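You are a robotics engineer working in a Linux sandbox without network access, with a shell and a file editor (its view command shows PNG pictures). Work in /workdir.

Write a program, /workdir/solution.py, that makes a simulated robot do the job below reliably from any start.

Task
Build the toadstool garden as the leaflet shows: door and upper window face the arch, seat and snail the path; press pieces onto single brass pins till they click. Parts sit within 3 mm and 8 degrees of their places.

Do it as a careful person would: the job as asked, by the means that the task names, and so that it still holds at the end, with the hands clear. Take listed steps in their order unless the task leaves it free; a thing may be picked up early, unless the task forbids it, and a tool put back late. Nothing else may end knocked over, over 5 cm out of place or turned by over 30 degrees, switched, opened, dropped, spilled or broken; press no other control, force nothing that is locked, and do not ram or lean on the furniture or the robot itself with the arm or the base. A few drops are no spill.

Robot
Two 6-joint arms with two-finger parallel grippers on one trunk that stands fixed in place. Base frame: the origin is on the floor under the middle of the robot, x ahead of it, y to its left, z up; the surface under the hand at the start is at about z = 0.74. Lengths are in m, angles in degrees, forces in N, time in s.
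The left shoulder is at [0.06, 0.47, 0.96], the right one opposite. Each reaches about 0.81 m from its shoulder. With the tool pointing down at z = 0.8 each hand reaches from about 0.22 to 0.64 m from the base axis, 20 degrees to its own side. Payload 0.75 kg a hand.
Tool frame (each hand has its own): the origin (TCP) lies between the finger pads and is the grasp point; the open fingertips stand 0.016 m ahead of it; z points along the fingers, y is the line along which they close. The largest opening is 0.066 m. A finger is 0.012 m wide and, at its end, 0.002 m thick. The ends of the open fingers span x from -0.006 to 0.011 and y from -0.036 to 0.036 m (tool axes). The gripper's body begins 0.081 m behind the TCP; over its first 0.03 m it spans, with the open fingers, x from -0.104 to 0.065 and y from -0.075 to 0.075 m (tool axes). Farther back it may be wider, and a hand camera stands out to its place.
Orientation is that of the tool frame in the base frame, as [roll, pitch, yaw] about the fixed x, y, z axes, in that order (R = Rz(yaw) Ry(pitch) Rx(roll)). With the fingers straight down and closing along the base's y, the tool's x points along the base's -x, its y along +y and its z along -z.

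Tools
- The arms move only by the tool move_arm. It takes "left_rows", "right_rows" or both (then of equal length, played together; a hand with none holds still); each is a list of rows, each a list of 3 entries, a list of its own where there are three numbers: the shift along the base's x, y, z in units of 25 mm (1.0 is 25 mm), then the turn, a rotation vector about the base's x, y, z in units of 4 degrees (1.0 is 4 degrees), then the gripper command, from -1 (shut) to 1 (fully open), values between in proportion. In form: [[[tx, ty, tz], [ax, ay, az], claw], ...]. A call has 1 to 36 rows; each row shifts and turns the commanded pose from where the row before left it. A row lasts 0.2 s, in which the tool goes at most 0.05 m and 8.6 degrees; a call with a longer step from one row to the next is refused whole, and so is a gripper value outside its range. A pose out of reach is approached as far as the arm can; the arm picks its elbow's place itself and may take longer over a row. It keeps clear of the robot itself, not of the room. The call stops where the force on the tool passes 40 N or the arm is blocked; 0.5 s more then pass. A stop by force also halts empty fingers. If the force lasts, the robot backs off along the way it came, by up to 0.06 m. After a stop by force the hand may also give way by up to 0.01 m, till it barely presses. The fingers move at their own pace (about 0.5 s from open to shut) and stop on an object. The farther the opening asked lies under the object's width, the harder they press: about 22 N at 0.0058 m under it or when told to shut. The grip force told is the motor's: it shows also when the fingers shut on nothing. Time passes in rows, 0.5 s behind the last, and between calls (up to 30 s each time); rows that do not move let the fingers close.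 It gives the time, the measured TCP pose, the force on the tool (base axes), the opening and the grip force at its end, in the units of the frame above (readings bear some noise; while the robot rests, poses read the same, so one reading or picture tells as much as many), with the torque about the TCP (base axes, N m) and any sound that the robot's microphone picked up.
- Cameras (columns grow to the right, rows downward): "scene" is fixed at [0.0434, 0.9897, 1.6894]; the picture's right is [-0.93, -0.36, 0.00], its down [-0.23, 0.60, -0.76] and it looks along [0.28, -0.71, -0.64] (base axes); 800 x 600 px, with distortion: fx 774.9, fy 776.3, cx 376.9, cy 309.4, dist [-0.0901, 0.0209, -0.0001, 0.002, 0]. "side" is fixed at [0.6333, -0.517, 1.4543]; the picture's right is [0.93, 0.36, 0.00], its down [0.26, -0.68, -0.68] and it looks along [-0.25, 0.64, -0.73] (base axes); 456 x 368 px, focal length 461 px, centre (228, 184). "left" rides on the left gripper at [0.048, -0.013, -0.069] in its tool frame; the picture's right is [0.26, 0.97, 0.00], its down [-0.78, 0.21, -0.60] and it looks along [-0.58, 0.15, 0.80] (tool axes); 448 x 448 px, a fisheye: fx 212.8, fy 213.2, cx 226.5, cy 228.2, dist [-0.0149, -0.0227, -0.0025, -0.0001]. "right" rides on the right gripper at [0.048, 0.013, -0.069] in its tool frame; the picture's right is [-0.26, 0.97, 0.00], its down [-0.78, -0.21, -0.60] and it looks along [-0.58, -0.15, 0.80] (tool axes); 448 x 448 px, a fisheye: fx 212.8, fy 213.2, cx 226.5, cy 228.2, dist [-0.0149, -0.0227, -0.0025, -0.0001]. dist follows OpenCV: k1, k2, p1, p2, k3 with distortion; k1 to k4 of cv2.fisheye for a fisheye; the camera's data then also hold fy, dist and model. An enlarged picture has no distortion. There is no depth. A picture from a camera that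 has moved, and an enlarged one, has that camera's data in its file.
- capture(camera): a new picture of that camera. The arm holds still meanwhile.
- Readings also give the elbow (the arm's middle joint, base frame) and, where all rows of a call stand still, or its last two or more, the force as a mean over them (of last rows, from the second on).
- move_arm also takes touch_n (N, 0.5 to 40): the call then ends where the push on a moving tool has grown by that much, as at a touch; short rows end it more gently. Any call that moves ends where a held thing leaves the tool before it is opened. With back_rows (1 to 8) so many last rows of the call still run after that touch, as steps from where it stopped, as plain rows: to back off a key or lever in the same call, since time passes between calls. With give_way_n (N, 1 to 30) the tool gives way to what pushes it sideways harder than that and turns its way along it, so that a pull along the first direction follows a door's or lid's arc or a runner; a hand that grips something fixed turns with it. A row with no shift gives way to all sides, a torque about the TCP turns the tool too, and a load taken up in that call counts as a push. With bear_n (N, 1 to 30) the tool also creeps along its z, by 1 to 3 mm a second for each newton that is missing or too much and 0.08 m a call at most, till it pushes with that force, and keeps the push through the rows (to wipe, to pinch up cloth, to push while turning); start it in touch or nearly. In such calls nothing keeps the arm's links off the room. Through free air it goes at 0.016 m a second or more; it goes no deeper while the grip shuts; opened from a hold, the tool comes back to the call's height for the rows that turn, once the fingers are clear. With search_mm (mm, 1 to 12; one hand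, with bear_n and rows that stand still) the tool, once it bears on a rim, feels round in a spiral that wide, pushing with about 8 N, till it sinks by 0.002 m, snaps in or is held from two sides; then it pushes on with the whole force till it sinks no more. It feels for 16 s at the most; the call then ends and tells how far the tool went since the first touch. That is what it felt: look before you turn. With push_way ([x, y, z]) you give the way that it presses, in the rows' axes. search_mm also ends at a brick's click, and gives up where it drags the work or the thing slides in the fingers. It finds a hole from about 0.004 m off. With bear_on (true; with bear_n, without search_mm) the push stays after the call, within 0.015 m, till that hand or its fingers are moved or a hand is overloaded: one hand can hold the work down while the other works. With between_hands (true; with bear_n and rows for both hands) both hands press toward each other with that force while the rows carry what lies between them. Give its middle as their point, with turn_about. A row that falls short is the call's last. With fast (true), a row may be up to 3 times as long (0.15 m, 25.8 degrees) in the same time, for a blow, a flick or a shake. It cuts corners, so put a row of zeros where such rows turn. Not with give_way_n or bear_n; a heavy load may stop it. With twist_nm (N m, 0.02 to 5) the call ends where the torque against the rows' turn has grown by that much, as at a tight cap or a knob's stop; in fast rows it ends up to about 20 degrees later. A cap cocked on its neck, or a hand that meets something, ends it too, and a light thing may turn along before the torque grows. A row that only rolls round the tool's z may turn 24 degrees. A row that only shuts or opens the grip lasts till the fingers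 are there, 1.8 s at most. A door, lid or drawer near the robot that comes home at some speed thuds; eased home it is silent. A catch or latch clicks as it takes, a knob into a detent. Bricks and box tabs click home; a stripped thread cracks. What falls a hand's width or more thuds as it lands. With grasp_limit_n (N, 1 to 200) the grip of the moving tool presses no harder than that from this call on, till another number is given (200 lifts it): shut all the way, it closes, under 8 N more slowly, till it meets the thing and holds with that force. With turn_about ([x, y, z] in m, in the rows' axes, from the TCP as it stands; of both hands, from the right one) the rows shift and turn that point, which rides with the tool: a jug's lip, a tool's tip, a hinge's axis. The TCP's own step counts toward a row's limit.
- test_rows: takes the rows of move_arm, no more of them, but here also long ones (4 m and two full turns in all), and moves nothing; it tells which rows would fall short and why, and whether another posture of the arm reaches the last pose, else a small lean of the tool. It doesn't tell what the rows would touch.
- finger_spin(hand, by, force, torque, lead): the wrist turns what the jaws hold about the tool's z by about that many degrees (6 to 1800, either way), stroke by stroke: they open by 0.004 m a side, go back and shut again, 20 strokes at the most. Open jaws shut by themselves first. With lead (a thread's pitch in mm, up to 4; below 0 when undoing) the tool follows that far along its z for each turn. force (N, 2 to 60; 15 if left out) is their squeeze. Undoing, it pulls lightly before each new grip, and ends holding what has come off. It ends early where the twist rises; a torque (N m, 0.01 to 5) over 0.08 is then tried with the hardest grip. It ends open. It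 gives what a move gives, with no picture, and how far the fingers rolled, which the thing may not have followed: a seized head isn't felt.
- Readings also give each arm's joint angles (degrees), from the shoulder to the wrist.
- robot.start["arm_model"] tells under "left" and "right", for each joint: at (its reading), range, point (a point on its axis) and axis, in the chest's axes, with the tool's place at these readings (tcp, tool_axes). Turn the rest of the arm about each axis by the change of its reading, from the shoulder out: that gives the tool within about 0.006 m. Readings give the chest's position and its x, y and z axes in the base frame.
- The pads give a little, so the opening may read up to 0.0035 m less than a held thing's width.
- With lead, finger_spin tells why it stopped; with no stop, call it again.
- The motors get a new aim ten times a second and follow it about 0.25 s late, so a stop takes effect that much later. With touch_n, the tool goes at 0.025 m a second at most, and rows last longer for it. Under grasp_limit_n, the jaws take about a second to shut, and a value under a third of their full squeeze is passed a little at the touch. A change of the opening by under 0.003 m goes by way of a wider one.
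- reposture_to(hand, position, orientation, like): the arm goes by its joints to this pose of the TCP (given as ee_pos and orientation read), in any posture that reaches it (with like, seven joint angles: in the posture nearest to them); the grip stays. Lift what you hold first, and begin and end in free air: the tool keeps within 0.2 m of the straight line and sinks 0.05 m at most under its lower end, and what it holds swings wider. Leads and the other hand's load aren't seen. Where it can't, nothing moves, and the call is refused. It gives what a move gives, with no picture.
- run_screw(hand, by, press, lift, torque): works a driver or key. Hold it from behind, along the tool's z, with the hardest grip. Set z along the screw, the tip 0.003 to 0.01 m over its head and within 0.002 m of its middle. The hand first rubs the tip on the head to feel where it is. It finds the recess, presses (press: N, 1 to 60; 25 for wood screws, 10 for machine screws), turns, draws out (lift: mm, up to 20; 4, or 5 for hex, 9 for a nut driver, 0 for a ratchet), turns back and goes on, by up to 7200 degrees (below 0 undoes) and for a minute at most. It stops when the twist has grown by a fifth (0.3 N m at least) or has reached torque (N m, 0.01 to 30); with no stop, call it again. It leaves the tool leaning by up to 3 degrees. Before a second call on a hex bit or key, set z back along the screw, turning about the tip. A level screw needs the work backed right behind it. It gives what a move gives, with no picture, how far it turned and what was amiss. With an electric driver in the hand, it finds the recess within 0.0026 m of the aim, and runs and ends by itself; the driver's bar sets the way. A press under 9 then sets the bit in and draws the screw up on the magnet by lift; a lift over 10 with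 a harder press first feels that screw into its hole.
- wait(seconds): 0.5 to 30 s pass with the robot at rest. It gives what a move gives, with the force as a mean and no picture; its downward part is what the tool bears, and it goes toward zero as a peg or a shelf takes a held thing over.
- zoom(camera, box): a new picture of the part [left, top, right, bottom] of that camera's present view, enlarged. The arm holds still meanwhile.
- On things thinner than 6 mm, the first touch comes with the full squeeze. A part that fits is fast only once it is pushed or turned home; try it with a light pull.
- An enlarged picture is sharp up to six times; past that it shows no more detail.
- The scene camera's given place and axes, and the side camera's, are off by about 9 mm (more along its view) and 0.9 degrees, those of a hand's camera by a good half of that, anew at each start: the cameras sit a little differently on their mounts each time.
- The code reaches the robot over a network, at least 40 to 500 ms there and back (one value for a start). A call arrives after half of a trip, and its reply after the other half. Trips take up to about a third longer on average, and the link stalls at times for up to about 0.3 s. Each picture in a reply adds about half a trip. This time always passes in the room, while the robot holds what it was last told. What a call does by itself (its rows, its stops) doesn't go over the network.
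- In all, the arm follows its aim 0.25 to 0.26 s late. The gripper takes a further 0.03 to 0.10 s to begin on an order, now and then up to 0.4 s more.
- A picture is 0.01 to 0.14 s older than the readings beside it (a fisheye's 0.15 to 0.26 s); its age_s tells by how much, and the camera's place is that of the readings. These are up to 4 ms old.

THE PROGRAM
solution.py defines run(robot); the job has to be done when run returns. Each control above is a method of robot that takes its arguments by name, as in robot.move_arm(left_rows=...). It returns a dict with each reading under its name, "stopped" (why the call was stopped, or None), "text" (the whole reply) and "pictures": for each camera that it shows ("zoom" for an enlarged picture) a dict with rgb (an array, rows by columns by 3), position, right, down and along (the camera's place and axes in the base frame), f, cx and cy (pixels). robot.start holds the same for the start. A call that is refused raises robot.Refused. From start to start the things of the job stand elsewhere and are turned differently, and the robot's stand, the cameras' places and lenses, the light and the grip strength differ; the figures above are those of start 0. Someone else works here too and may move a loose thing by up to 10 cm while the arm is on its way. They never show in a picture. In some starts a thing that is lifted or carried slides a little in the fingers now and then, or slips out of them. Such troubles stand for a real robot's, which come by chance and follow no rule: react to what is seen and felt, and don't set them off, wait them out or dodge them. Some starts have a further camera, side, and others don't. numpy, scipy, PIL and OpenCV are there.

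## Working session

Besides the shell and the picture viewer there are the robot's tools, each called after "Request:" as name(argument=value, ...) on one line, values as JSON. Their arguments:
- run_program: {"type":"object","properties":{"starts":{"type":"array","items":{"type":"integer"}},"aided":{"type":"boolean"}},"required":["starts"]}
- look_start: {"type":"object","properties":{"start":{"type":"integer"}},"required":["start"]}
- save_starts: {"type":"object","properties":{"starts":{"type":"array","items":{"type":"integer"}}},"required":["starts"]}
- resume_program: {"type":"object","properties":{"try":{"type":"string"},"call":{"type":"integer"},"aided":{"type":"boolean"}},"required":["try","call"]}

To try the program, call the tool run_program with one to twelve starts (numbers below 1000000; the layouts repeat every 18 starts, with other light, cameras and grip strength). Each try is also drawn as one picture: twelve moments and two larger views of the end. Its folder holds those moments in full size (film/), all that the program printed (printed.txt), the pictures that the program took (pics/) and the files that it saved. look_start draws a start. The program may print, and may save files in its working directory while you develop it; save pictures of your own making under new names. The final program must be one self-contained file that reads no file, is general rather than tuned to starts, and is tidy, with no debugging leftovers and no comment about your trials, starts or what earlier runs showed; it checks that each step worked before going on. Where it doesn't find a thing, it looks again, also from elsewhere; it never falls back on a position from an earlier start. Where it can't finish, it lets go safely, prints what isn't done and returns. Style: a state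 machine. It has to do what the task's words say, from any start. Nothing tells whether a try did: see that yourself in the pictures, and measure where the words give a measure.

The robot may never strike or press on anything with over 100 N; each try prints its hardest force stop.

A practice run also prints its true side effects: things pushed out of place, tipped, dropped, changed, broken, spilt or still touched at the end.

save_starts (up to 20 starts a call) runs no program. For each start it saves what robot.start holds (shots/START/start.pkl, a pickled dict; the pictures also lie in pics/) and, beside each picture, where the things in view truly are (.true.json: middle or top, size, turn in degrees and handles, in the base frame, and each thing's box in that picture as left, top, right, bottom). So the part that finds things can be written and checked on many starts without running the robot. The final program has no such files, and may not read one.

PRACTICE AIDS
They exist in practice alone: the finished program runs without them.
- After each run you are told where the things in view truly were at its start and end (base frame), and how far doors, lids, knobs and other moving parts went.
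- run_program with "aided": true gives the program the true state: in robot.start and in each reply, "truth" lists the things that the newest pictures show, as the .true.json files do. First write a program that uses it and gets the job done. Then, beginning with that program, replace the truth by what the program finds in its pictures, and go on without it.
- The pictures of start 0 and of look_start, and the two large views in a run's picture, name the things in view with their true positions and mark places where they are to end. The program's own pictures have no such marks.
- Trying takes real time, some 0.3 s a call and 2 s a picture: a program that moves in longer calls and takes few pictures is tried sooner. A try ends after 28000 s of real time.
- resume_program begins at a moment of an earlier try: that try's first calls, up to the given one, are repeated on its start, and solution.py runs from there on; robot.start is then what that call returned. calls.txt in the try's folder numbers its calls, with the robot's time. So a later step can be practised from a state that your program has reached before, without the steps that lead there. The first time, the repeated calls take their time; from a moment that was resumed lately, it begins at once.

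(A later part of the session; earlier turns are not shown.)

```bash
cd /workdir; sed -n 1,290p src/k_job.py
```

```text
# ---------------------------------------------------------------- the job

TABLE_HEIGHT = 0.74
# Calibration views: towards the shoulder, across, distance; then turn, slant, dip and roll in degrees.
CALIBRATION_VIEWS = [
    (0.03, 0.04, 0.2, 50, 30, 8, 0), (0.03, 0, 0.36, 20, 56, 10, 0), (0.03, 0.02, 0.2, 0, 52, 10, 0),
    (0.05, 0, 0.19, -45, 40, 14, 0), (0.03, -0.04, 0.22, -80, 25, 5, 0), (0.05, 0, 0.36, -15, 40, 14, 20),
    (0.05, 0, 0.19, 0, 15, 10, 30), (-0.03, 0, 0.2, 0, 30, 16, -30), (0.05, 0, 0.22, 85, 25, 8, 0)]
SURVEY_SPOTS = [(0.32, 0.3), (0.33, 0.1), (0.34, -0.08), (0.5, -0.14), (0.5, 0.14),
                (0.66, -0.06), (0.67, 0.1), (0.75, 0.31), (0.63, 0.29), (0.49, 0.33)]
# Where to aim beside a pin, try after try.
PROBES = np.array([(0, 0, 0), (0, 0, 0), (1.2, 0, 0), (-0.6, 1, 0), (-0.6, -1, 0)]) * MM
MOST_TROUBLES = 12
EMPTY = 1.5 * MM    # fingers that are nearer than this hold nothing
SURVEY_TURNS = (0, 40, -40)
ON_TABLE = np.array([20 * MM, 20 * MM, 1 * MM, 0.3 * DEG, 0.3 * DEG, 5 * DEG])
SEATED = np.array([1 * MM, 1 * MM, 2 * MM, 3 * DEG, 3 * DEG, 3 * DEG])
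STACKED = np.array([1.5 * MM, 1.5 * MM, 0.5 * MM, 0.7 * DEG, 0.7 * DEG, 1 * DEG])


class Job:
    """The state machine. Each state is a method that returns the next one."""

    def __init__(self, robot):
        self.arms = tuple(Arm(robot, side) for side in ("left", "right"))
        self.base = self.lawn = None
        self.calibrated = False
        self.table = TABLE_HEIGHT
        self.clutter = np.full(CELLS[::-1], TABLE_HEIGHT + 0.06, np.float32)
        self.mat = None
        self.loose = []
        self.built = {}         # slot: the piece's pose on the base
        self.arm = self.arms[0]     # the arm that is out; the other is parked
        self.move = None        # the move under way
        self.held = None        # the piece's pose in the tool's frame
        self.tries = self.replans = self.surveys = self.troubles = 0
        self.fruitless = 0      # surveys since a piece was last picked up
        self.stale = True       # things may have changed since the last survey

    # ---- getting about

    def pieces(self):
        return self.loose + [Piece(slot.kind, self.base @ place) for slot, place in self.built.items()]

    def room(self, without=None, pieces=None):
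        points = [apply(piece.place, piece.kind.skin) for piece in pieces or self.pieces() if piece is not without]
        if self.base is not None:
            points.append(apply(self.base, BASE_SKIN))
        return Room(heights_of(points), self.clutter, self.table, self.mat)

    def planner(self, piece, pieces=None, picks=None):
        return Planner(self.room(piece, pieces), self.arms, piece, picks)

    def neighbours(self, place):
        """(shape, pose) of the other pieces that may hide the one under way at this place."""
        return [(piece.kind.shape, piece.place) for piece in self.pieces()
                if piece is not self.move.piece and norm(piece.place[:2, 3] - place[:2, 3]) < 0.1]

    def use(self, arm):
        """Parks the other arm if it is out."""
        if self.arm is not arm:
            self.go(self.arm.parked)
        self.arm = arm

    def load(self):
        """Points of what the hand holds, in the tool's frame."""
        return [] if self.held is None else [apply(self.held, self.move.piece.kind.skin[::5])]

    def hand_and_load(self):
        return np.vstack([hand_points(self.arm.opening), *self.load()])

    def go(self, tool, opening=None):
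        self.arm.travel(self.arm.within_reach(tool), self.room(), self.load(), opening)

    def look(self, point, distance, half_angle, turn=0, slant=15, dip=12, roll=0):
        """A picture of a point from about the wished direction, or None if the arm cannot get there."""
        for share, extra in itertools.product((1, 0.75, 0.5, 0.25, 0), range(slant, 64, 3)):
            heading = self.arm.bearing(point) + share * turn * DEG
            tool = self.arm.viewpoint(point, distance, heading, extra * DEG, dip * DEG) @ upright(0, 0, 0, roll * DEG)
            if self.arm.reaches(tool) and tool[2, 3] > self.table + 0.095:
                self.go(tool, FULL_OPENING)
                return self.arm.snap(point, half_angle * DEG)
        return None

    def nearest_arm(self, point):
        return min(self.arms, key=lambda arm: norm(point - arm.shoulder))

    # ---- states: getting to know the arms and the table

    def start(self):
        for arm in self.arms:
            arm.reposture(arm.parked)
        return self.find_base

    def find_base(self):
        """Looks for the lawn and maps its grass."""
        height = TABLE_HEIGHT + LAWN_HEIGHT
        for x, y in ((0.47, 0.03), (0.47, -0.15), (0.47, 0.2), (0.33, 0), (0.62, 0)):
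            point = np.array([x, y, height])
            self.use(self.nearest_arm(point))
            wide = self.look(point, 0.38, 34)
            for patch in green_patches(wide, height) if wide else ():
                if self.map_lawn(patch[:3, 3]):
                    return self.calibrate
        raise Trouble("the garden base was not found")

    def whole_lawn(self, point):
        """A picture of the whole base, which also sets the camera's white balance."""
        picture = self.look(point, 0.32, 26)
        if picture is None or greenish(picture.rgb).mean() < 0.1:
            return None
        change = GRASS / np.median(picture.rgb[greenish(picture.rgb)], 0)
        self.arm.gain = self.arm.gain * change
        picture.rgb *= change.astype(np.float32)
        return picture

    def map_lawn(self, point):
        self.use(self.nearest_arm(point))
        picture = self.whole_lawn(point)
        for patch in green_patches(picture, point[2]) if picture else ():
            rough = fit_shape([picture], LAWN, patch, FREE, (24, 12, 6, 3)).place
            fit = max((fit_shape([picture], BASE, rough @ upright(0, 0, 0, yaw), FREE, (4, 3, 2, 2))
                       for yaw in (0, math.pi)), key=lambda fit: fit.support)
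            log('ref', fit.support)  # DEV
            if fit.support > 0.55:
                self.lawn = Lawn(picture, fit.place)
                self.base = upright(*fit.place[:2, 3], point[2], yaw_of(fit.place))
                return True
        return False

    def calibrate(self):
        """Looks at the lawn from many sides with each arm and fits the arms' errors."""
        sightings, seen, middle = [], self.base, self.base[:3, 3]
        for arm in sorted(self.arms, key=lambda arm: arm is not self.arm):
            self.use(arm)
            toward = rot((0, 0, arm.bearing(middle) + math.pi))
            for view in [None] + CALIBRATION_VIEWS:
                picture = (self.look(middle + toward @ (*view[:2], 0), view[2], min(22, 4.6 / view[2]), *view[3:])
                           if view else self.whole_lawn(middle))
                found = picture and self.lawn.locate(picture, seen)
                if found is not None:
                    seen = found
                    sightings.append((arm, arm.read_joints, inv(seen) @ picture.place))
        self.base, misfit = calibrate(sightings, self.base)
        log('cal', misfit, len(sightings), self.base[:3, 3] / MM, yaw_of(self.base) / DEG)  # DEV
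        keep('cal', self.base, {arm.side: (arm.offsets, arm.mount, arm.gain, arm.root) for arm in self.arms})  # DEV
        if misfit > 1.6 or len(sightings) < 16:
            for arm in self.arms:
                arm.offsets, arm.mount, arm.root = np.zeros(6), arm.told_mount, np.eye(4)
            raise Trouble("the views of the lawn do not agree")
        self.table, self.calibrated = self.base[2, 3] - LAWN_HEIGHT, True
        return self.survey

    def survey(self):
        """Looks over the whole table: where the base and the loose pieces are, and what else stands there."""
        pictures, turn = [], SURVEY_TURNS[self.surveys % len(SURVEY_TURNS)]
        self.surveys, self.fruitless, self.stale = self.surveys + 1, self.fruitless + 1, False
        for arm in sorted(self.arms, key=lambda arm: arm is not self.arm):
            self.use(arm)
            pictures += [self.look(np.array([x, y * arm.sign, self.table + 0.01]), 0.33, 24, turn, slant=27)
                         for x, y in SURVEY_SPOTS]
        pictures = [picture for picture in pictures if picture]
        self.relocate_base(pictures)
        self.list_loose(pictures)
        known = [(piece.kind.shape, piece.place) for piece in self.pieces()] + [(PLINTH, self.base)]
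        self.mat = find_mat(pictures, self.table)
        self.clutter = carve_clutter(pictures, self.table, self.mat, known)
        log('survey', len(self.loose), [(p.kind.name[:4], *(p.place[:2, 3] / MM).round().astype(int).tolist(), round(yaw_of(p.place) / DEG)) for p in self.loose])  # DEV
        keep('survey', [(p.kind.name, p.place) for p in self.loose], self.base, {LEAFLET.index(s): p for s, p in self.built.items()})  # DEV
        return self.survey if len(self.pieces()) < len(LEAFLET) and self.fruitless < 2 else self.choose

    def relocate_base(self, pictures):
        for picture in sorted(pictures, key=lambda picture: -greenish(picture.rgb).mean())[:4]:
            patches = [patch @ upright(0, 0, 0, yaw) for patch in green_patches(picture, self.base[2, 3])
                       for yaw in (0, math.pi)]
            for guess in [self.base] + patches:
                found = self.lawn.locate(picture, guess, ON_TABLE)
                if found is not None:
                    self.base = upright(*found[:2, 3], self.table + LAWN_HEIGHT, yaw_of(found))
                    return
        raise Trouble("the garden base was not seen")

    def list_loose(self, pictures):
        """Keeps the pieces that stand where they were and looks for the others."""
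        earlier, self.loose = self.loose, []
        for piece in earlier:
            fit = fit_shape(best_views(pictures, piece.core), piece.kind.shape, piece.place, UPRIGHT, (4, 2))
            if fit.support > 0.6 and norm(gap(piece.place, fit.place)[:3]) < 3 * MM:
                self.loose.append(piece)
        for level, kind in itertools.product((self.table, self.base[2, 3]), KINDS):
            count = sum(slot.kind is kind for slot in LEAFLET) - sum(piece.kind is kind for piece in self.pieces())
            if count > 0:
                self.loose += find_standing(pictures, kind, level, count, self.pieces())
        for piece in self.loose:
            if not piece.turn_seen:
                piece.place, piece.turn_seen = turn_by_marks(pictures, piece.kind, piece.place)

    # ---- states: one piece after another

    def choose(self):
        """Chooses the next piece and the way to bring it to its place."""
        missing = [slot for slot in LEAFLET if slot not in self.built]
        if not missing:
            return self.finish
        if self.begin(self.fetch_early()):
            return self.approach
        due = [slot for slot in missing if slot.step == missing[0].step]
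        for kind in dict.fromkeys(slot.kind for slot in due):
            if self.begin(self.plan([slot for slot in due if slot.kind is kind])):
                return self.approach
        if self.fruitless and self.begin(self.make_room({slot.kind for slot in due})):
            return self.approach
        if self.fruitless > len(SURVEY_TURNS):
            return self.finish
        raise Trouble("no way was found to fetch the " + due[0].kind.name)

    def begin(self, move):
        """Makes a move the one under way, if it is possible."""
        if move.cost == math.inf:
            return False
        self.move, move.own = move, inv(self.base) @ move.place
        self.use(move.grasp.arm)
        g = move.grasp; log('ITEM' if self.held is None else 'REPLAN', move.piece.kind.name, move.slot.spot if move.slot else f'aside {move.place[:2, 3] / MM}', 'from', move.piece.place[:2, 3] / MM, g.arm.side, g.spot / MM, 'tilt', g.after.tilt / DEG, 'cost', move.cost)  # DEV
        return True

    def plan(self, slots):
        """The best move straight to one of these slots, or to a spot from where it is easier."""
        planners = [self.planner(piece) for piece in self.loose if piece.kind is slots[0].kind]
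        goals = [self.base @ slot.place for slot in slots]
        move = cheapest(planner.direct(slot, goal) for planner in planners if planner.piece.turn_seen
                        for slot, goal in zip(slots, goals))
        if move.cost > 9:
            for planner in planners:
                piece = planner.piece
                detour = planner.detour(goals[0], lambda place: piece.turn_seen or place[0, 1] > 0.85)
                if detour.cost + 5 + 10 * piece.detours < move.cost:
                    move = detour
        return move

    def fetch_early(self):
        """A move that brings out a piece which the growing garden would cut off before its turn comes."""
        for piece in (piece for piece in self.loose if not piece.within_reach):
            last = max(index for index, slot in enumerate(LEAFLET) if slot.kind is piece.kind)
            garden = [Piece(slot.kind, self.base @ slot.place) for slot in LEAFLET[:last]]
            waiting = [other for other in self.loose if any(slot.kind is other.kind for slot in LEAFLET[last:])]
            later = cheapest(self.planner(piece, garden + waiting).picks)
            piece.within_reach = later.cost < 15 or piece.detours > 1
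            if not piece.within_reach:
                picks = [pick for pick in self.planner(piece).picks if pick.cost + 5 < later.cost]
                move = self.planner(piece, garden + self.loose, picks).detour(
                    self.base @ LEAFLET[last].place, lambda place: place[2, 3] < self.base[2, 3] - 5 * MM)
                if move.cost < math.inf:
                    return move
        return Move()

    def make_room(self, kinds):
        """A move that takes a neighbour away from a piece of these kinds."""
        for piece in (piece for piece in self.loose if piece.kind in kinds):
            def distance(place):
                return norm(place[:2, 3] - piece.place[:2, 3])
            for other in sorted(self.loose, key=lambda other: distance(other.place)):
                if other is not piece and distance(other.place) < 0.15 and other.detours < 2:
                    move = self.planner(other).detour(wanted=lambda place: distance(place) > 0.17)
                    if move.cost < math.inf:
                        return move
        return Move()

    def approach(self):
        """Takes a close look at the piece from just above it."""
        arm, piece, stance = self.arm, self.move.piece, self.move.grasp.before
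        self.go(raised(piece.place @ stance.tool, self.headroom(piece.place)), stance.opening(PICK_MARGIN))
        picture = arm.snap(piece.core, 22 * DEG)
        rough, others = sweep([picture], piece.kind.shape, [piece.place], 6 * MM), self.neighbours(piece.place)
        fit = fit_shape([picture], piece.kind.shape, rough, standing(piece.kind), (8, 4, 2, 2), others)
        if fit.support < 0.8 and piece.kind.period and piece.kind not in STOREYS:
            afresh = examine([picture], piece.kind, fit.place, others)
            fit = afresh if afresh.support > fit.support + 0.1 else fit
        keep('look', piece.kind.name, fit.place); log('  look', fit.support, six(gap(piece.place, fit.place)))  # DEV
        if fit.support < 0.4:
            self.loose.remove(piece)
            raise Trouble("the " + piece.kind.name + " is not where it was")
        change, piece.place = gap(piece.place, fit.place), fit.place
        return self.pick if norm(change[:2]) < 4 * MM and abs(change[5]) < 8 * DEG else self.choose

    def headroom(self, place):
        """How far the hand has to rise from its grasp to clear the piece."""
        top = apply(place, self.move.piece.kind.skin)[:, 2].max()
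        return top - apply(place, self.move.grasp.spot)[2] + 0.024

    def pick(self):
```

```bash
cd /workdir; sed -n 291,540p src/k_job.py
```

```text
        arm, piece, grasp = self.arm, self.move.piece, self.move.grasp
        tool = piece.place @ grasp.before.tool
        if not arm.descend(tool, PAD, 1.2 * MM):
            raise Trouble("the hand does not get down to the " + piece.kind.name)
        log('  down', six(gap(tool, arm.tool)))  # DEV
        arm.set_fingers(0)
        log('  shut', arm.opening / MM, grasp.width / MM, six(gap(tool, arm.tool)))  # DEV
        if abs(arm.opening + MM - grasp.width) > 3 * MM:
            arm.set_fingers(grasp.before.opening(PICK_MARGIN))
            raise Trouble("the fingers missed the " + piece.kind.name)
        self.held = inv(arm.tool) @ tool @ inv(grasp.after.tool)
        self.held[1, 3] -= apply(self.held, grasp.spot)[1]
        self.loose.remove(piece)
        self.tries = self.replans = self.fruitless = 0
        arm.clicked = False
        arm.slide(raised(arm.tool, 0.012))
        return self.carry

    def holding(self, place, height=0.0):
        """The tool's pose that holds the piece at some height over a place."""
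        return raised(place, height) @ inv(self.held)

    def height(self):
        """How high the held piece is over its place."""
        return (self.arm.tool @ self.held)[2, 3] - self.move.place[2, 3]

    def carry(self):
        """Brings the piece over its place, clear of everything there."""
        move = self.move
        points = apply(self.holding(move.place), self.hand_and_load())
        self.go(self.holding(move.place, max(self.room().lift_needed(points), move.piece.kind.depth + 0.014)))
        if not self.take_aim((1.5, 0.4, 1.5, 2, 3, 3)):
            return self.replan
        return self.insert if move.slot else self.set_down

    def take_aim(self, spread):
        """One picture tells how the piece lies in the fingers and where its place is. Is all still much as planned?"""
        arm, move, kind = self.arm, self.move, self.move.piece.kind
        if arm.opening < EMPTY:
            raise Trouble("the " + kind.name + " has slipped out")
        planned, place = self.holding(move.place), arm.tool @ self.held
        picture = arm.snap(apply(place, (0, 0, max(0.75 * kind.height - 0.02, 0))), 28 * DEG)
        others = self.neighbours(place)
        fit = fit_held(picture, kind, arm.tool, place, spread, others)
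        if fit.support < 0.75:
            slipped = find_slipped(picture, kind, arm.tool, self.held, others)
            fit = slipped if slipped.support > fit.support + 0.1 else fit
        pad = lambda h: h @ pose(move.grasp.spot); keep('held', kind.name, fit.place); log('  held', fit.support, fit.length, six(gap(pad(self.held), pad(inv(arm.tool) @ fit.place))), arm.opening / MM)  # DEV
        if fit.support > 0.25:
            self.held = inv(arm.tool) @ fit.place
        if move.slot and not (self.find_place(picture) and fit.support > 0.25) and self.height() > kind.depth:
            raise Trouble("the " + kind.name + " or its place cannot be made out")
        if not kind.period:
            turn = upright(0, 0, 0, yaw_of(inv(move.place) @ planned @ self.held))
            move.place, move.own = move.place @ turn, move.own @ turn
        change = gap(planned, self.holding(move.place))
        return norm(change[:3]) < 6 * MM and norm(change[3:]) < 6 * DEG

    def find_place(self, picture):
        """Corrects the piece's place by the lawn, and by the part of the house that it goes onto, if they show."""
        move, under = self.move, UNDER.get(self.move.slot)
        base = self.lawn.locate(picture, self.base, ON_TABLE)
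        if base is None:
            base = self.lawn.locate(self.arm.snap(self.base[:3, 3], 30 * DEG), self.base, ON_TABLE)
        log('  lawn', None if base is None else six(gap(move.place, base @ move.own))); keep('lawn', base, move.own)  # DEV
        seen = base is not None
        if seen:
            self.base = upright(*base[:2, 3], self.base[2, 3], yaw_of(base))
        place = (base if seen else self.base) @ move.own
        if under:
            expected = place @ inv(move.own) @ self.built[under]
            hiding = [(move.piece.kind.shape, place if self.held is None else self.arm.tool @ self.held)]
            fit = fit_shape([picture], under.kind.shape, expected, STACKED, (8, 4, 2, 2), hiding)
            log('  under', fit.support, fit.length, six(gap(place, fit.place @ inv(expected) @ place)))  # DEV
            if fit.support > 0.55:
                seen, place[:3, 3] = True, apply(fit.place @ inv(expected), place[:3, 3])
        if seen:
            move.place = upright(*place[:3, 3], yaw_of(place))
        return seen

    def insert(self):
        """Lowers the piece onto its pins, or lifts it for another try if it stays on top of them."""
        arm, move, depth = self.arm, self.move, self.move.piece.kind.depth
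        arm.slide(self.holding(move.place, depth + 0.011))
        if not self.take_aim((1, 0.3, 1, 1, 2, 1)):
            return self.replan
        foot = self.held[:3, 3]
        place = pose(PROBES[self.tries]) @ move.place
        arm.descend(self.holding(place, depth + 0.5 * MM), foot, 0.5 * MM)
        log('  over', six(gap(place, arm.tool @ self.held)))  # DEV
        for height in np.array([depth - MM, depth - 2.5 * MM, depth - 4.5 * MM, MM]):
            guided = self.height() < depth - 3 * MM
            arm.steer(raised(arm.tool, height - self.height()) if guided else self.holding(place, height), foot, True)
            if self.height() > height + 2 * MM:
                break
        log('  in', six(gap(place, arm.tool @ self.held)), arm.clicked)  # DEV
        for force in (2, 4, 6):
            if self.height() > depth - 3 * MM:
                arm.press(foot, force)
                log('  feel', force, six(gap(place, arm.tool @ self.held)), arm.clicked)  # DEV
        return self.press if self.height() < depth - 3 * MM else self.retry

    def press(self):
        """Presses the piece home, till it clicks if it goes onto a single brass pin."""
        arm, kind = self.arm, self.move.piece.kind
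        for force in (4, 7, 10, 14, 18) if kind.clicks else (2, 4, 7, 10):
            if not arm.clicked:
                arm.press(self.held[:3, 3], force)
                log('  press', force, six(gap(self.move.place, arm.tool @ self.held)), arm.clicked)  # DEV
            if not kind.clicks and self.height() < 1.2 * MM:
                break
        arm.press(self.held[:3, 3], 2)
        if not arm.clicked:
            self.take_aim((1, 0.3, 1, 1, 3, 1))
        log(' SEATED', kind.name, self.tries, six(gap(self.move.place, arm.tool @ self.held)), arm.clicked)  # DEV
        seated = arm.clicked if kind.clicks else self.height() < 2.2 * MM
        return self.release if seated else self.retry

    def retry(self):
        """Lifts the piece off its pins for another try."""
        self.tries += 1
        log('  RETRY')  # DEV
        self.arm.press(self.held[:3, 3], 0)
        self.arm.slide(raised(self.arm.tool, self.move.piece.kind.depth + 0.016 - self.height()), 3 * MM)
        if self.tries == len(PROBES):
            raise Trouble("the " + self.move.piece.kind.name + " does not go into its place")
        return self.insert

    def set_down(self):
        """Stands the piece on a free spot; one that hangs askew is rocked onto its foot."""
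        arm, move, foot = self.arm, self.move, self.held[:3, 3]
        arm.slide(self.holding(move.place, 0.012))
        arm.descend(self.holding(move.place, 1.5 * MM), foot, 1.5 * MM)
        stood = rocked_upright(move.piece.kind, move.place)
        start, pads = self.holding(move.place, -1.2 * MM), apply(inv(self.held), PAD)
        way = apply(stood, pads) - apply(move.place, pads)
        for share in np.linspace(0, 1, int(norm(way) / (3 * MM)) + 1):
            arm.steer(pose(share * way) @ start, PAD, touching=True)
        arm.press(PAD, 0)
        move.place = pose(np.r_[(arm.tool[:2, 3] - start[:2, 3] - way[:2]), 0]) @ stood
        return self.release

    def release(self):
        """Opens the fingers as wide as there is room for and draws them straight up."""
        arm, move, room = self.arm, self.move, self.room()
        openings = [move.grasp.after.opening(margin) for margin in (7 * MM, 4.5 * MM, DROP_MARGIN)]
        self.held, move.piece.place = None, move.place
        move.piece.detours += 1
        self.loose.append(move.piece)
        arm.set_fingers(next((opening for opening in openings
                              if room.crowding(apply(arm.tool, hand_points(opening))) < 3), openings[-1]))
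        top = arm.within_reach(raised(arm.tool, self.headroom(move.place)))
        arm.slide(top)
        log('  left', six(gap(top, arm.tool)))  # DEV
        if move.slot:
            return self.check
        return self.survey if self.stale or not move.piece.turn_seen else self.choose

    def check(self):
        """Makes sure that the piece has stayed in its place."""
        arm, move, kind = self.arm, self.move, self.move.piece.kind
        picture = arm.snap(apply(move.place, kind.core * 0.7), 26 * DEG)
        self.find_place(picture)
        freedom = SEATED * (1, 1, 1, 1, 1, 1 if kind.period else 0.001)
        fit = max((fit_shape([picture], kind.shape, move.place @ upright(0, 0, 0, turn), freedom, (12, 6, 3, 2),
                             self.neighbours(move.place)) for turn in (0, math.pi)[:1 + (kind in REVERSIBLE)]),
                  key=lambda fit: fit.support)
        keep('check', kind.name, fit.place); log(' CHECK', kind.name, fit.support, six(gap(move.place, fit.place)))  # DEV
        off = gap(move.place, fit.place)
        home = arm.clicked if kind.clicks else norm(off[:2]) < 3 * MM and off[2] < 3 * MM and norm(off[3:]) < 6 * DEG
        if fit.support < 0.25 or not home:
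            move.piece.place = upright(*move.place[:3, 3], yaw_of(fit.place))
            raise Trouble("the " + kind.name + " has not stayed in its place")
        self.loose.remove(move.piece)
        self.built[move.slot] = move.own
        return self.choose

    # ---- states: troubles and the end

    def after(self, trouble):
        """The state that follows a trouble."""
        print("trouble:", trouble)
        log('TROUBLE', trouble)  # DEV
        self.troubles += 1
        self.stale = True
        if self.troubles > MOST_TROUBLES + 6:
            return self.report
        if self.held is not None and self.arm.opening > EMPTY and self.troubles < MOST_TROUBLES + 3:
            return self.put_aside
        return self.let_go

    def let_go(self):
        """Opens shut fingers, after lowering what they hold as far as it safely goes."""
        arm, points, self.held = self.arm, self.hand_and_load(), None
        if arm.claw == claw_for(0) and arm.opening > EMPTY:
            arm.slide(raised(arm.tool, min(self.room().lift_needed(apply(arm.tool, points)) - PASSING_HEIGHT, 0)))
            arm.set_fingers(min(arm.opening + 2 * PICK_MARGIN, FULL_OPENING))
        if self.troubles > MOST_TROUBLES:
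            return self.finish
        return self.survey if self.calibrated else self.start

    def holder(self, held):
        """A planner for the piece in the hand, if it lay there like this."""
        grasp = self.move.grasp
        return self.planner(self.move.piece, picks=[Move(0, replace(grasp, after=grasp.after.shifted(inv(held))))])

    def replan(self):
        """The piece has shifted in the fingers, or the base has moved: looks for a new way into the slot."""
        slot = self.move.slot
        self.replans += 1
        if self.replans > 4:
            raise Trouble("the " + self.move.piece.kind.name + " does not stay put in the fingers")
        move = self.holder(self.held).direct(slot, self.base @ slot.place) if slot else Move()
        return self.carry if move.cost < 20 and self.begin(move) else self.put_aside

    def put_aside(self):
        """Finds a spot to stand the piece on, as nearly upright as the hand can hold it."""
        kind = self.move.piece.kind
        up = self.held[:3, 2]
        askew = math.atan2(-up[0], -up[2]) - self.move.grasp.after.tilt
        for share in np.linspace(0, 1, 5):
            held = swung(self.held, -share * askew)
            move = self.holder(held).detour()
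            if move.cost < math.inf:
                move.place = resting(kind, move.place @ inv(held) @ self.held, move.place[2, 3])
                self.begin(move)
                return self.carry
        raise Trouble("no spot was found for the " + kind.name)

    def finish(self):
        self.go(self.arm.parked)
        return self.report

    def report(self):
        missing = [slot.kind.name for slot in LEAFLET if slot not in self.built]
        print("not in place: " + ", ".join(missing) if missing else "the garden is built")


def run(robot):
    job = Job(robot)
    state = job.start
    while state:
        try:
            state = state()
        except (Trouble, robot.Refused) as trouble:
            state = job.after(trouble)
```

```bash
cd /workdir; cat src/a_head.py src/b_geometry.py src/c_shapes.py src/d_kit.py
```

```text
"""Builds the toadstool garden of the leaflet with two soft arms and their hand cameras.

The grass on the base serves as a ruler: it calibrates the arms and tells where a
camera is while a piece goes onto its pins. Pieces are found by fitting their
shapes to the pictures. Lengths are in metres and angles in radians, but the
shapes of the kit are given in millimetres.
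"""
import copy
import functools
import itertools
import math
import re
from dataclasses import dataclass, replace

import cv2
import numpy as np
from numpy.linalg import norm
from scipy.optimize import least_squares
from scipy.spatial import ConvexHull
from scipy.spatial.transform import Rotation

MM = 0.001
DEG = math.pi / 180
cv2.setNumThreads(1)


class Trouble(Exception):
    """A step did not work out."""


# ---------------------------------------------------------------- geometry

def rot(vector):
    return cv2.Rodrigues(np.asarray(vector, float))[0]


def rot_log(matrix):
    sine = np.array([matrix[2, 1] - matrix[1, 2], matrix[0, 2] - matrix[2, 0], matrix[1, 0] - matrix[0, 1]]) / 2
    cosine, size = (np.trace(matrix) - 1) / 2, math.hypot(*sine) + 1e-12
    return sine * math.atan2(size, cosine) / size if cosine > -0.9 else Rotation.from_matrix(matrix).as_rotvec()


def pose(position=(0, 0, 0), turn=None):
    matrix = np.eye(4)
    matrix[:3, 3] = position
    if turn is not None:
        matrix[:3, :3] = turn
    return matrix


def upright(x, y, z, yaw=0.0):
    return pose((x, y, z), rot((0, 0, yaw)))


def inv(matrix):
    return pose(-matrix[:3, :3].T @ matrix[:3, 3], matrix[:3, :3].T)


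def apply(matrix, points):
    return np.asarray(points, float) @ matrix[:3, :3].T + matrix[:3, 3]


def nudged(matrix, step):
    """The pose shifted by step[:3] and turned about its own origin by step[3:]."""
    return pose(matrix[:3, 3] + step[:3], rot(step[3:]) @ matrix[:3, :3])


def raised(matrix, height):
    return pose(matrix[:3, 3] + (0, 0, height), matrix[:3, :3])


def gap(start, end):
    """The step that nudges one pose into another."""
    return np.r_[end[:3, 3] - start[:3, 3], rot_log(end[:3, :3] @ start[:3, :3].T)]


def yaw_of(matrix):
    return math.atan2(matrix[1, 0] - matrix[0, 1], matrix[0, 0] + matrix[1, 1])


def lean_of(matrix):
    return math.acos(np.clip(matrix[2, 2], -1, 1))


def wrap(angle, period=2 * math.pi):
    return (angle + period / 2) % period - period / 2


def hand_axes(heading, tilt):
    """Tool axes with the fingers leaning towards the heading and the camera trailing."""
    return rot((0, 0, heading)) @ rot((0, math.pi - tilt, 0))




# ---------------------------------------------------------------- shapes

class Solid:
    """A convex body of one colour; a shape is a list of these."""

    def __init__(self, colour, millimetres):
        points = np.asarray(millimetres, float) * MM
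        hull = ConvexHull(points)
        self.colour = colour
        self.points = points[hull.vertices]
        self.planes = np.unique(hull.equations.round(6), axis=0).astype(np.float32)
        self.faces = points[hull.simplices]

    def entry(self, origin, rays):
        """How far along each ray the solid begins; infinite for a miss."""
        slope = rays.astype(np.float32) @ self.planes[:, :3].T
        room = -(self.planes @ np.append(origin, 1).astype(np.float32))
        reach = room / np.where(slope == 0, 1e-12, slope)
        enter = np.where(slope < 0, reach, -np.inf).max(1)
        leave = np.where(slope >= 0, reach, np.inf).min(1)
        return np.where(enter < leave, enter, np.inf)


def skin(shape, spacing):
    """Points all over the surface of a shape."""
    points = []
    for face in np.concatenate([solid.faces for solid in shape]):
        count = int(norm(face - np.roll(face, 1, 0), axis=1).max() / spacing) + 1
        points.append(face[0] + (np.c_[np.triu_indices(count + 1)] / count) @ (face[1] - face[2], face[2] - face[0]))
    points = np.vstack(points)
    return points[np.unique((points / spacing).round(), axis=0, return_index=True)[1]]


def lathe(profile, x=0.0, y=0.0, sides=24):
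    """Points of a body turned about the vertical through (x, y), from (radius, height) pairs."""
    angles = np.arange(sides) * 2 * math.pi / sides
    swell = 2 / (1 + math.cos(math.pi / sides))
    return np.array([(x + r * swell * math.cos(a), y + r * swell * math.sin(a), z)
                     for r, z in profile for a in angles])


def box(xs, ys, zs):
    return np.array(list(itertools.product(xs, ys, zs)), float)


def slab(length, width, corner, low, high):
    return np.vstack([lathe([(corner, low), (corner, high)], x, y, 40)
                      for x in (corner - length / 2, length / 2 - corner)
                      for y in (corner - width / 2, width / 2 - corner)])


def rod(start, end, radius, sides=12):
    start, way = np.array(start, float), np.subtract(end, start)
    turn = Rotation.align_vectors([way], [(0, 0, 1)])[0].as_matrix()
    return lathe([(radius, 0), (radius, norm(way))], sides=sides) @ turn.T + start


def brass_pin(x, y, z=0.0):
    return Solid("brass", lathe([(2.5, z), (2.5, z + 7.8), (1.3, z + 9)], x, y, 12))


# ---------------------------------------------------------------- the kit

# The base's frame lies in the middle of the lawn, with y from the arch to the ring.
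LAWN_SIZE = np.array([240, 170]) * MM
LAWN_HEIGHT = 18 * MM
RING = (0, 32)
PINS = [(-88, 58), (85, 60), (-72, 10), (-70, -36), (55, 8), (73, -34), (-28, -35),
        (33, -23), (33, -43), (93.5, 17), (106.5, 17)]
PINS += [(side * x, y) for side in (-1, 1)
         for x, y in ((106, -18), (106, -54), (37, -71), (73, -71), (14, -71))]
LAWN = [Solid("grass", slab(240, 170, 18, -0.8, 0))]
BASE = LAWN + [brass_pin(x, y) for x, y in PINS]
BASE += [Solid("stone", lathe([(1, 0), (1, 0.05)]) * (6.24, 5.16, 1) + (k % 2 * 2 - 1, -5.1 - 14.28 * k, 0))
         for k in range(6)]
PLINTH = [Solid("brown", slab(240, 170, 18, -18, 0))]
BASE_SKIN = skin(BASE + [Solid("grey", lathe([(23, 0), (23, 7)], *RING))], 1.5 * MM)

# Each colour in shade and in full light, as seen by a camera that shows the grass as GRASS.
GRASS = np.array([90.0, 120.0, 66.0])
COLOURS = {
    "grass": [(40, 56, 32), (115, 148, 84)],
    "mat": [(60, 47, 54), (205, 164, 186)],
    "wood": [(63, 53, 40), (213, 182, 142)],
    "brass": [(70, 58, 15), (132, 103, 45), (203, 169, 100)],
    "stone": [(110, 105, 100), (190, 185, 175)],
    "black": [(16, 15, 16), (70, 70, 74)],
    "white": [(90, 86, 80), (250, 244, 234)],
    "grey": [(55, 53, 51), (150, 147, 145)],
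    "beige": [(62, 53, 43), (132, 117, 98), (228, 208, 176)],
    "brown": [(36, 24, 18), (110, 76, 58)],
    "blue": [(22, 35, 58), (80, 114, 172)],
    "water": [(30, 49, 61), (62, 92, 111)],
    "fir": [(13, 21, 13), (24, 39, 25), (52, 78, 52), (74, 108, 74)],
    "red": [(80, 31, 28), (162, 68, 61), (200, 98, 90)],
    "orange": [(90, 53, 25), (180, 109, 51), (225, 146, 88)],
    "yellow": [(120, 95, 30), (195, 161, 58), (232, 197, 97)],
    "amber": [(125, 104, 50), (185, 158, 95), (225, 200, 140)],
    "pane": [(75, 53, 24), (180, 140, 78)],
    "purple": [(55, 40, 76), (110, 85, 149), (140, 115, 182)],
}


@dataclass
class Grip:
    """Where the pads meet a piece, in millimetres and degrees in the piece's frame."""
    spot: tuple
    width: float                # at the pads
    headings: tuple = tuple(range(0, 360, 15))
    skew: float = 0             # how far off these headings the hand may come
    rest: float = 0             # how much of that is left once the pads have turned the piece by shutting
    cost: float = 0.0


ALONG, ACROSS, FROM_THE_FRONT = (0, 180), (90, 270), tuple(range(30, 151, 15))


class Kind:
    """A sort of piece. Its frame lies in the middle of its foot; period is the turn after which it looks the same."""

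    def __init__(self, name, key, shape, grips, period=0, depth=9, clicks=False):
        self.name, self.grips, self.clicks = name, grips, clicks
        self.colour, self.core = key[0], np.array([0, 0, key[1] * MM])
        self.shape = [Solid(colour, points) for colour, points in shape]
        self.period, self.depth = period * DEG, depth * MM
        self.skin = skin(self.shape, 1.5 * MM)
        self.height = self.skin[:, 2].max()
        self.radius = norm(self.skin[:, :2], axis=1).max()


def window(angle, back, front, height):
    return "brown", rod((0, -back, height), (0, -front, height), 6.75, 16) @ rot((0, 0, angle * DEG)).T


def toadstool(colour):
    return Kind(colour + " toadstool", (colour, 26),
                [("beige", lathe([(9.25, 0), (9.25, 4), (6.9, 20)])),
                 (colour, lathe([(13.6, 20.8), (13.85, 23), (13.45, 27), (11.75, 31), (8.15, 34), (1, 36.1)]))],
                [Grip((0, 0, 24), 27), Grip((0, 0, 28), 27, cost=8)], clicks=True)


BOW = [(14 * math.cos(a), 0, 37 + 13.85 * math.sin(a)) for a in np.linspace(0, math.pi, 9)]
FENCE = Kind("fence", ("white", 16),
             [("white", lathe([(5.8, 0), (5.8, 26.9), (3.5, 30)], x)) for x in (-18, 18)]
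             + [("white", np.r_[box((x - 2.6, x + 2.6), (-2.5, 2.5), (3, 24.8)), box((x,), (-2.5, 2.5), (27.9,))])
                for x in (-8, 0, 8)]
             + [("white", box((-13, 13), (-1.5, 1.5), (z - 1.4, z + 1.4))) for z in (9.4, 20.4)],
             [Grip((-18, 0, 17), 11.6, (0,), 60, 24), Grip((18, 0, 17), 11.6, (180,), 60, 24),
              Grip((18, 0, 17), 11.6, (0,)), Grip((-18, 0, 17), 11.6, (180,)),
              Grip((0, 0, 17), 47.6, ACROSS)], period=180)
ARCH = Kind("arch", ("brown", 50),
            [("brown", lathe([(5.75, 0), (5.75, 35.8), (4.6, 37)], x)) for x in (-14, 14)]
            + [("brown", rod(start, end, 3.85)) for start, end in zip(BOW, BOW[1:])],
            [Grip((-14, 0, 22), 11.4, (0,), 60, 60), Grip((14, 0, 22), 11.4, (180,), 60, 60),
             Grip((14, 0, 24), 11.4, (0,)), Grip((-14, 0, 24), 11.4, (180,)),
             Grip((0, 0, 28), 39.4, ACROSS)], period=180)
SEAT = Kind("seat", ("blue", 15),
            [("blue", lathe([(5.7, 0), (5.7, 14)], x)) for x in (-10, 10)]
            + [("blue", box((-17.8, 17.8), (-7.9, 7.9), (13.4, 16.7))),
               ("blue", box((-17.8, 17.8), (5.1, 7.9), (15, 29.6)))],
            [Grip((0, 0, 15.5), 15.8, ALONG, 48), Grip((0, 3, 16), 36, ACROSS, 12),
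             Grip((0, 0, 19.5), 15.8, ALONG, 48, cost=8), Grip((0, 3, 20), 36, ACROSS, 12, cost=8)], period=360)
SNAIL = Kind("snail", ("orange", 22),
             [("beige", lathe([(5.8, 0), (5.8, 11.2), (4, 12.7)], x)) for x in (-6.5, 6.5)]
             + [("orange", rod((3, -3.1, 21.9), (3, 3.1, 21.9), 10.45, 24)),
                ("brown", rod((2.4, -6.4, 21.5), (2.4, 6.4, 21.5), 6.1, 16)),
                ("beige", rod((-7, 0, 10.7), (-14.2, 0, 16), 3.9)),
                ("beige", rod((-14.2, 0, 16), (-17.4, 0, 22.1), 3.9))],
             [Grip((3, 0, 22), 11.8, ALONG, 60), Grip((3, 0, 26), 11.8, ALONG, 60, cost=8),
              Grip((-4, 0, 22), 34.7, ACROSS, cost=8)], period=360)
LAMP = Kind("lamp", ("black", 56),
            [("black", lathe([(9.45, 0), (9.45, 3), (5.9, 5)])), ("black", lathe([(5.9, 5), (5.9, 13.7), (3, 17.2)])),
             ("black", lathe([(3, 17.2), (3, 41.9)], sides=12)), ("brass", lathe([(6.2, 41.9), (6.45, 53.9)])),
             ("black", lathe([(8.45, 53.9), (8.45, 55.5), (1, 61.4)]))],
            [Grip((0, 0, 14.5), 11.8), Grip((0, 0, 54.5), 16.9, cost=15)], clicks=True)
WELL = Kind("well", ("water", 20),
            [("grey", lathe([(14.5, 0), (15.1, 3), (15.25, 19), (14.2, 21.1)])),
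             ("water", lathe([(10.5, 20), (10.5, 20.5)]))],
            [Grip((0, 0, 14), 29), Grip((0, 0, 20), 29, cost=8)], clicks=True)
TREE = Kind("tree", ("fir", 25),
            [("brown", lathe([(11, 0), (11, 2), (6, 11)])),
             ("fir", lathe([(12, 11.7), (16.4, 15.7), (16.4, 20.7), (11, 32)], sides=20)),
             ("fir", lathe([(14, 30.6), (14, 35.8), (9, 48)], sides=20)),
             ("fir", lathe([(9.3, 45), (9.3, 49.1), (0.6, 66.1)], sides=20))],
            [Grip((0, 0, 17), 31), Grip((0, 0, 34.5), 27, cost=10)], clicks=True)
TEA_LIGHT = Kind("tea light", ("white", 10),
                 [("white", lathe([(18.55, 0), (18.55, 15.6), (18.3, 16)], sides=32)),
                  ("amber", lathe([(2.6, 16), (4.35, 22.4), (0.8, 33.5)], sides=12))],
                 [Grip((0, 0, 16), 36.8), Grip((0, 0, 19), 36.8, cost=8)], depth=7)
LOWER = Kind("lower storey", ("beige", 30),
             [("beige", lathe([(27.9, 0), (28.85, 10), (28.55, 25), (27.4, 45.6)], sides=36)),
              ("brown", np.r_[box((-8.9, 8.9), (-27.3, -27.9), (1, 25.9)), box((-3.4, 3.4), (-27.8, -28.5), (1, 28.8))]),
              window(75, 27.8, 28.7, 25.4), window(-75, 27.8, 28.7, 25.4)],
             [Grip((0, 0, 39), 56)], period=360, depth=7)
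UPPER = Kind("upper storey", ("beige", 36),
             [("beige", lathe([(22, 0), (22, 6.8)], sides=36)),
              ("brown", lathe([(28.4, 6.8), (28.4, 10.85)], sides=36)),
              ("beige", lathe([(25.5, 10.85), (23.5, 43.9)], sides=36)),
              ("beige", lathe([(5.9, 43.9), (5.9, 52.8), (4, 54)])), window(0, 23.9, 25.3, 23.55)],
             [Grip((0, 0, 37), 48, FROM_THE_FRONT), Grip((0, 0, 37), 48, cost=3), Grip((0, 0, 54.5), 11.8, cost=10)],
             period=360, depth=6)
ROOF = Kind("roof", ("red", 12),
            [("red", lathe([(45.2, 0), (47, 4), (45, 10), (40.4, 17), (33.6, 24), (23.4, 30), (15, 33), (9, 35)], sides=40)),
             ("beige", lathe([(10.8, 34), (10.05, 53.2)])), ("brass", lathe([(2.4, 53.2), (2.4, 60.8), (1.2, 62)], sides=12))],
            [Grip((0, 0, 45), 20)], depth=10)
CAP = Kind("small cap", ("red", 9),
           [("red", lathe([(17.5, 0), (17.8, 4), (17.6, 8), (14.4, 13), (9.8, 18), (5.5, 22)], sides=32)),
            ("red", lathe([(4.5, 22), (1, 28)], sides=12))],
           [Grip((0, 0, 8.5), 34)], clicks=True)
ORANGE, PURPLE, YELLOW = (toadstool(colour) for colour in ("orange", "purple", "yellow"))

STOREYS = (LOWER, UPPER)
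REVERSIBLE = (SNAIL, SEAT)      # these fit their pins the wrong way round too
KINDS = [ROOF, UPPER, LOWER, TEA_LIGHT, TREE, CAP, WELL, SEAT, PURPLE, YELLOW, ORANGE, SNAIL, LAMP, ARCH, FENCE]


@dataclass(eq=False)
class Slot:
    """Where a piece belongs: the leaflet's step, and x, y, z and yaw on the base."""
    step: int
    kind: Kind
    spot: tuple

    @property
    def place(self):
        return upright(*np.multiply(self.spot, (MM, MM, MM, DEG)))


LEAFLET = [
    Slot(2, FENCE, (-106, -36, 0, 90)), Slot(2, FENCE, (106, -36, 0, 90)),
    Slot(2, FENCE, (-55, -71, 0, 0)), Slot(2, FENCE, (55, -71, 0, 0)), Slot(2, ARCH, (0, -71, 0, 0)),
    Slot(3, SNAIL, (100, 17, 0, 0)), Slot(3, SEAT, (33, -33, 0, -90)), Slot(3, LAMP, (-28, -35, 0, 0)),
    Slot(4, WELL, (73, -34, 0, 0)), Slot(4, ORANGE, (55, 8, 0, 0)),
    Slot(4, PURPLE, (-70, -36, 0, 0)), Slot(4, YELLOW, (-72, 10, 0, 0)),
    Slot(5, TEA_LIGHT, (*RING, 0, 0)), Slot(5, TREE, (-88, 58, 0, 0)), Slot(5, TREE, (85, 60, 0, 0)),
]
HOUSE = [Slot(6, LOWER, (*RING, 0, 0)), Slot(7, UPPER, (*RING, 40, 0)),
         Slot(8, ROOF, (*RING, 84, 0)), Slot(9, CAP, (*RING, 137, 0))]
LEAFLET += HOUSE
UNDER = dict(zip(HOUSE[1:], HOUSE))
```

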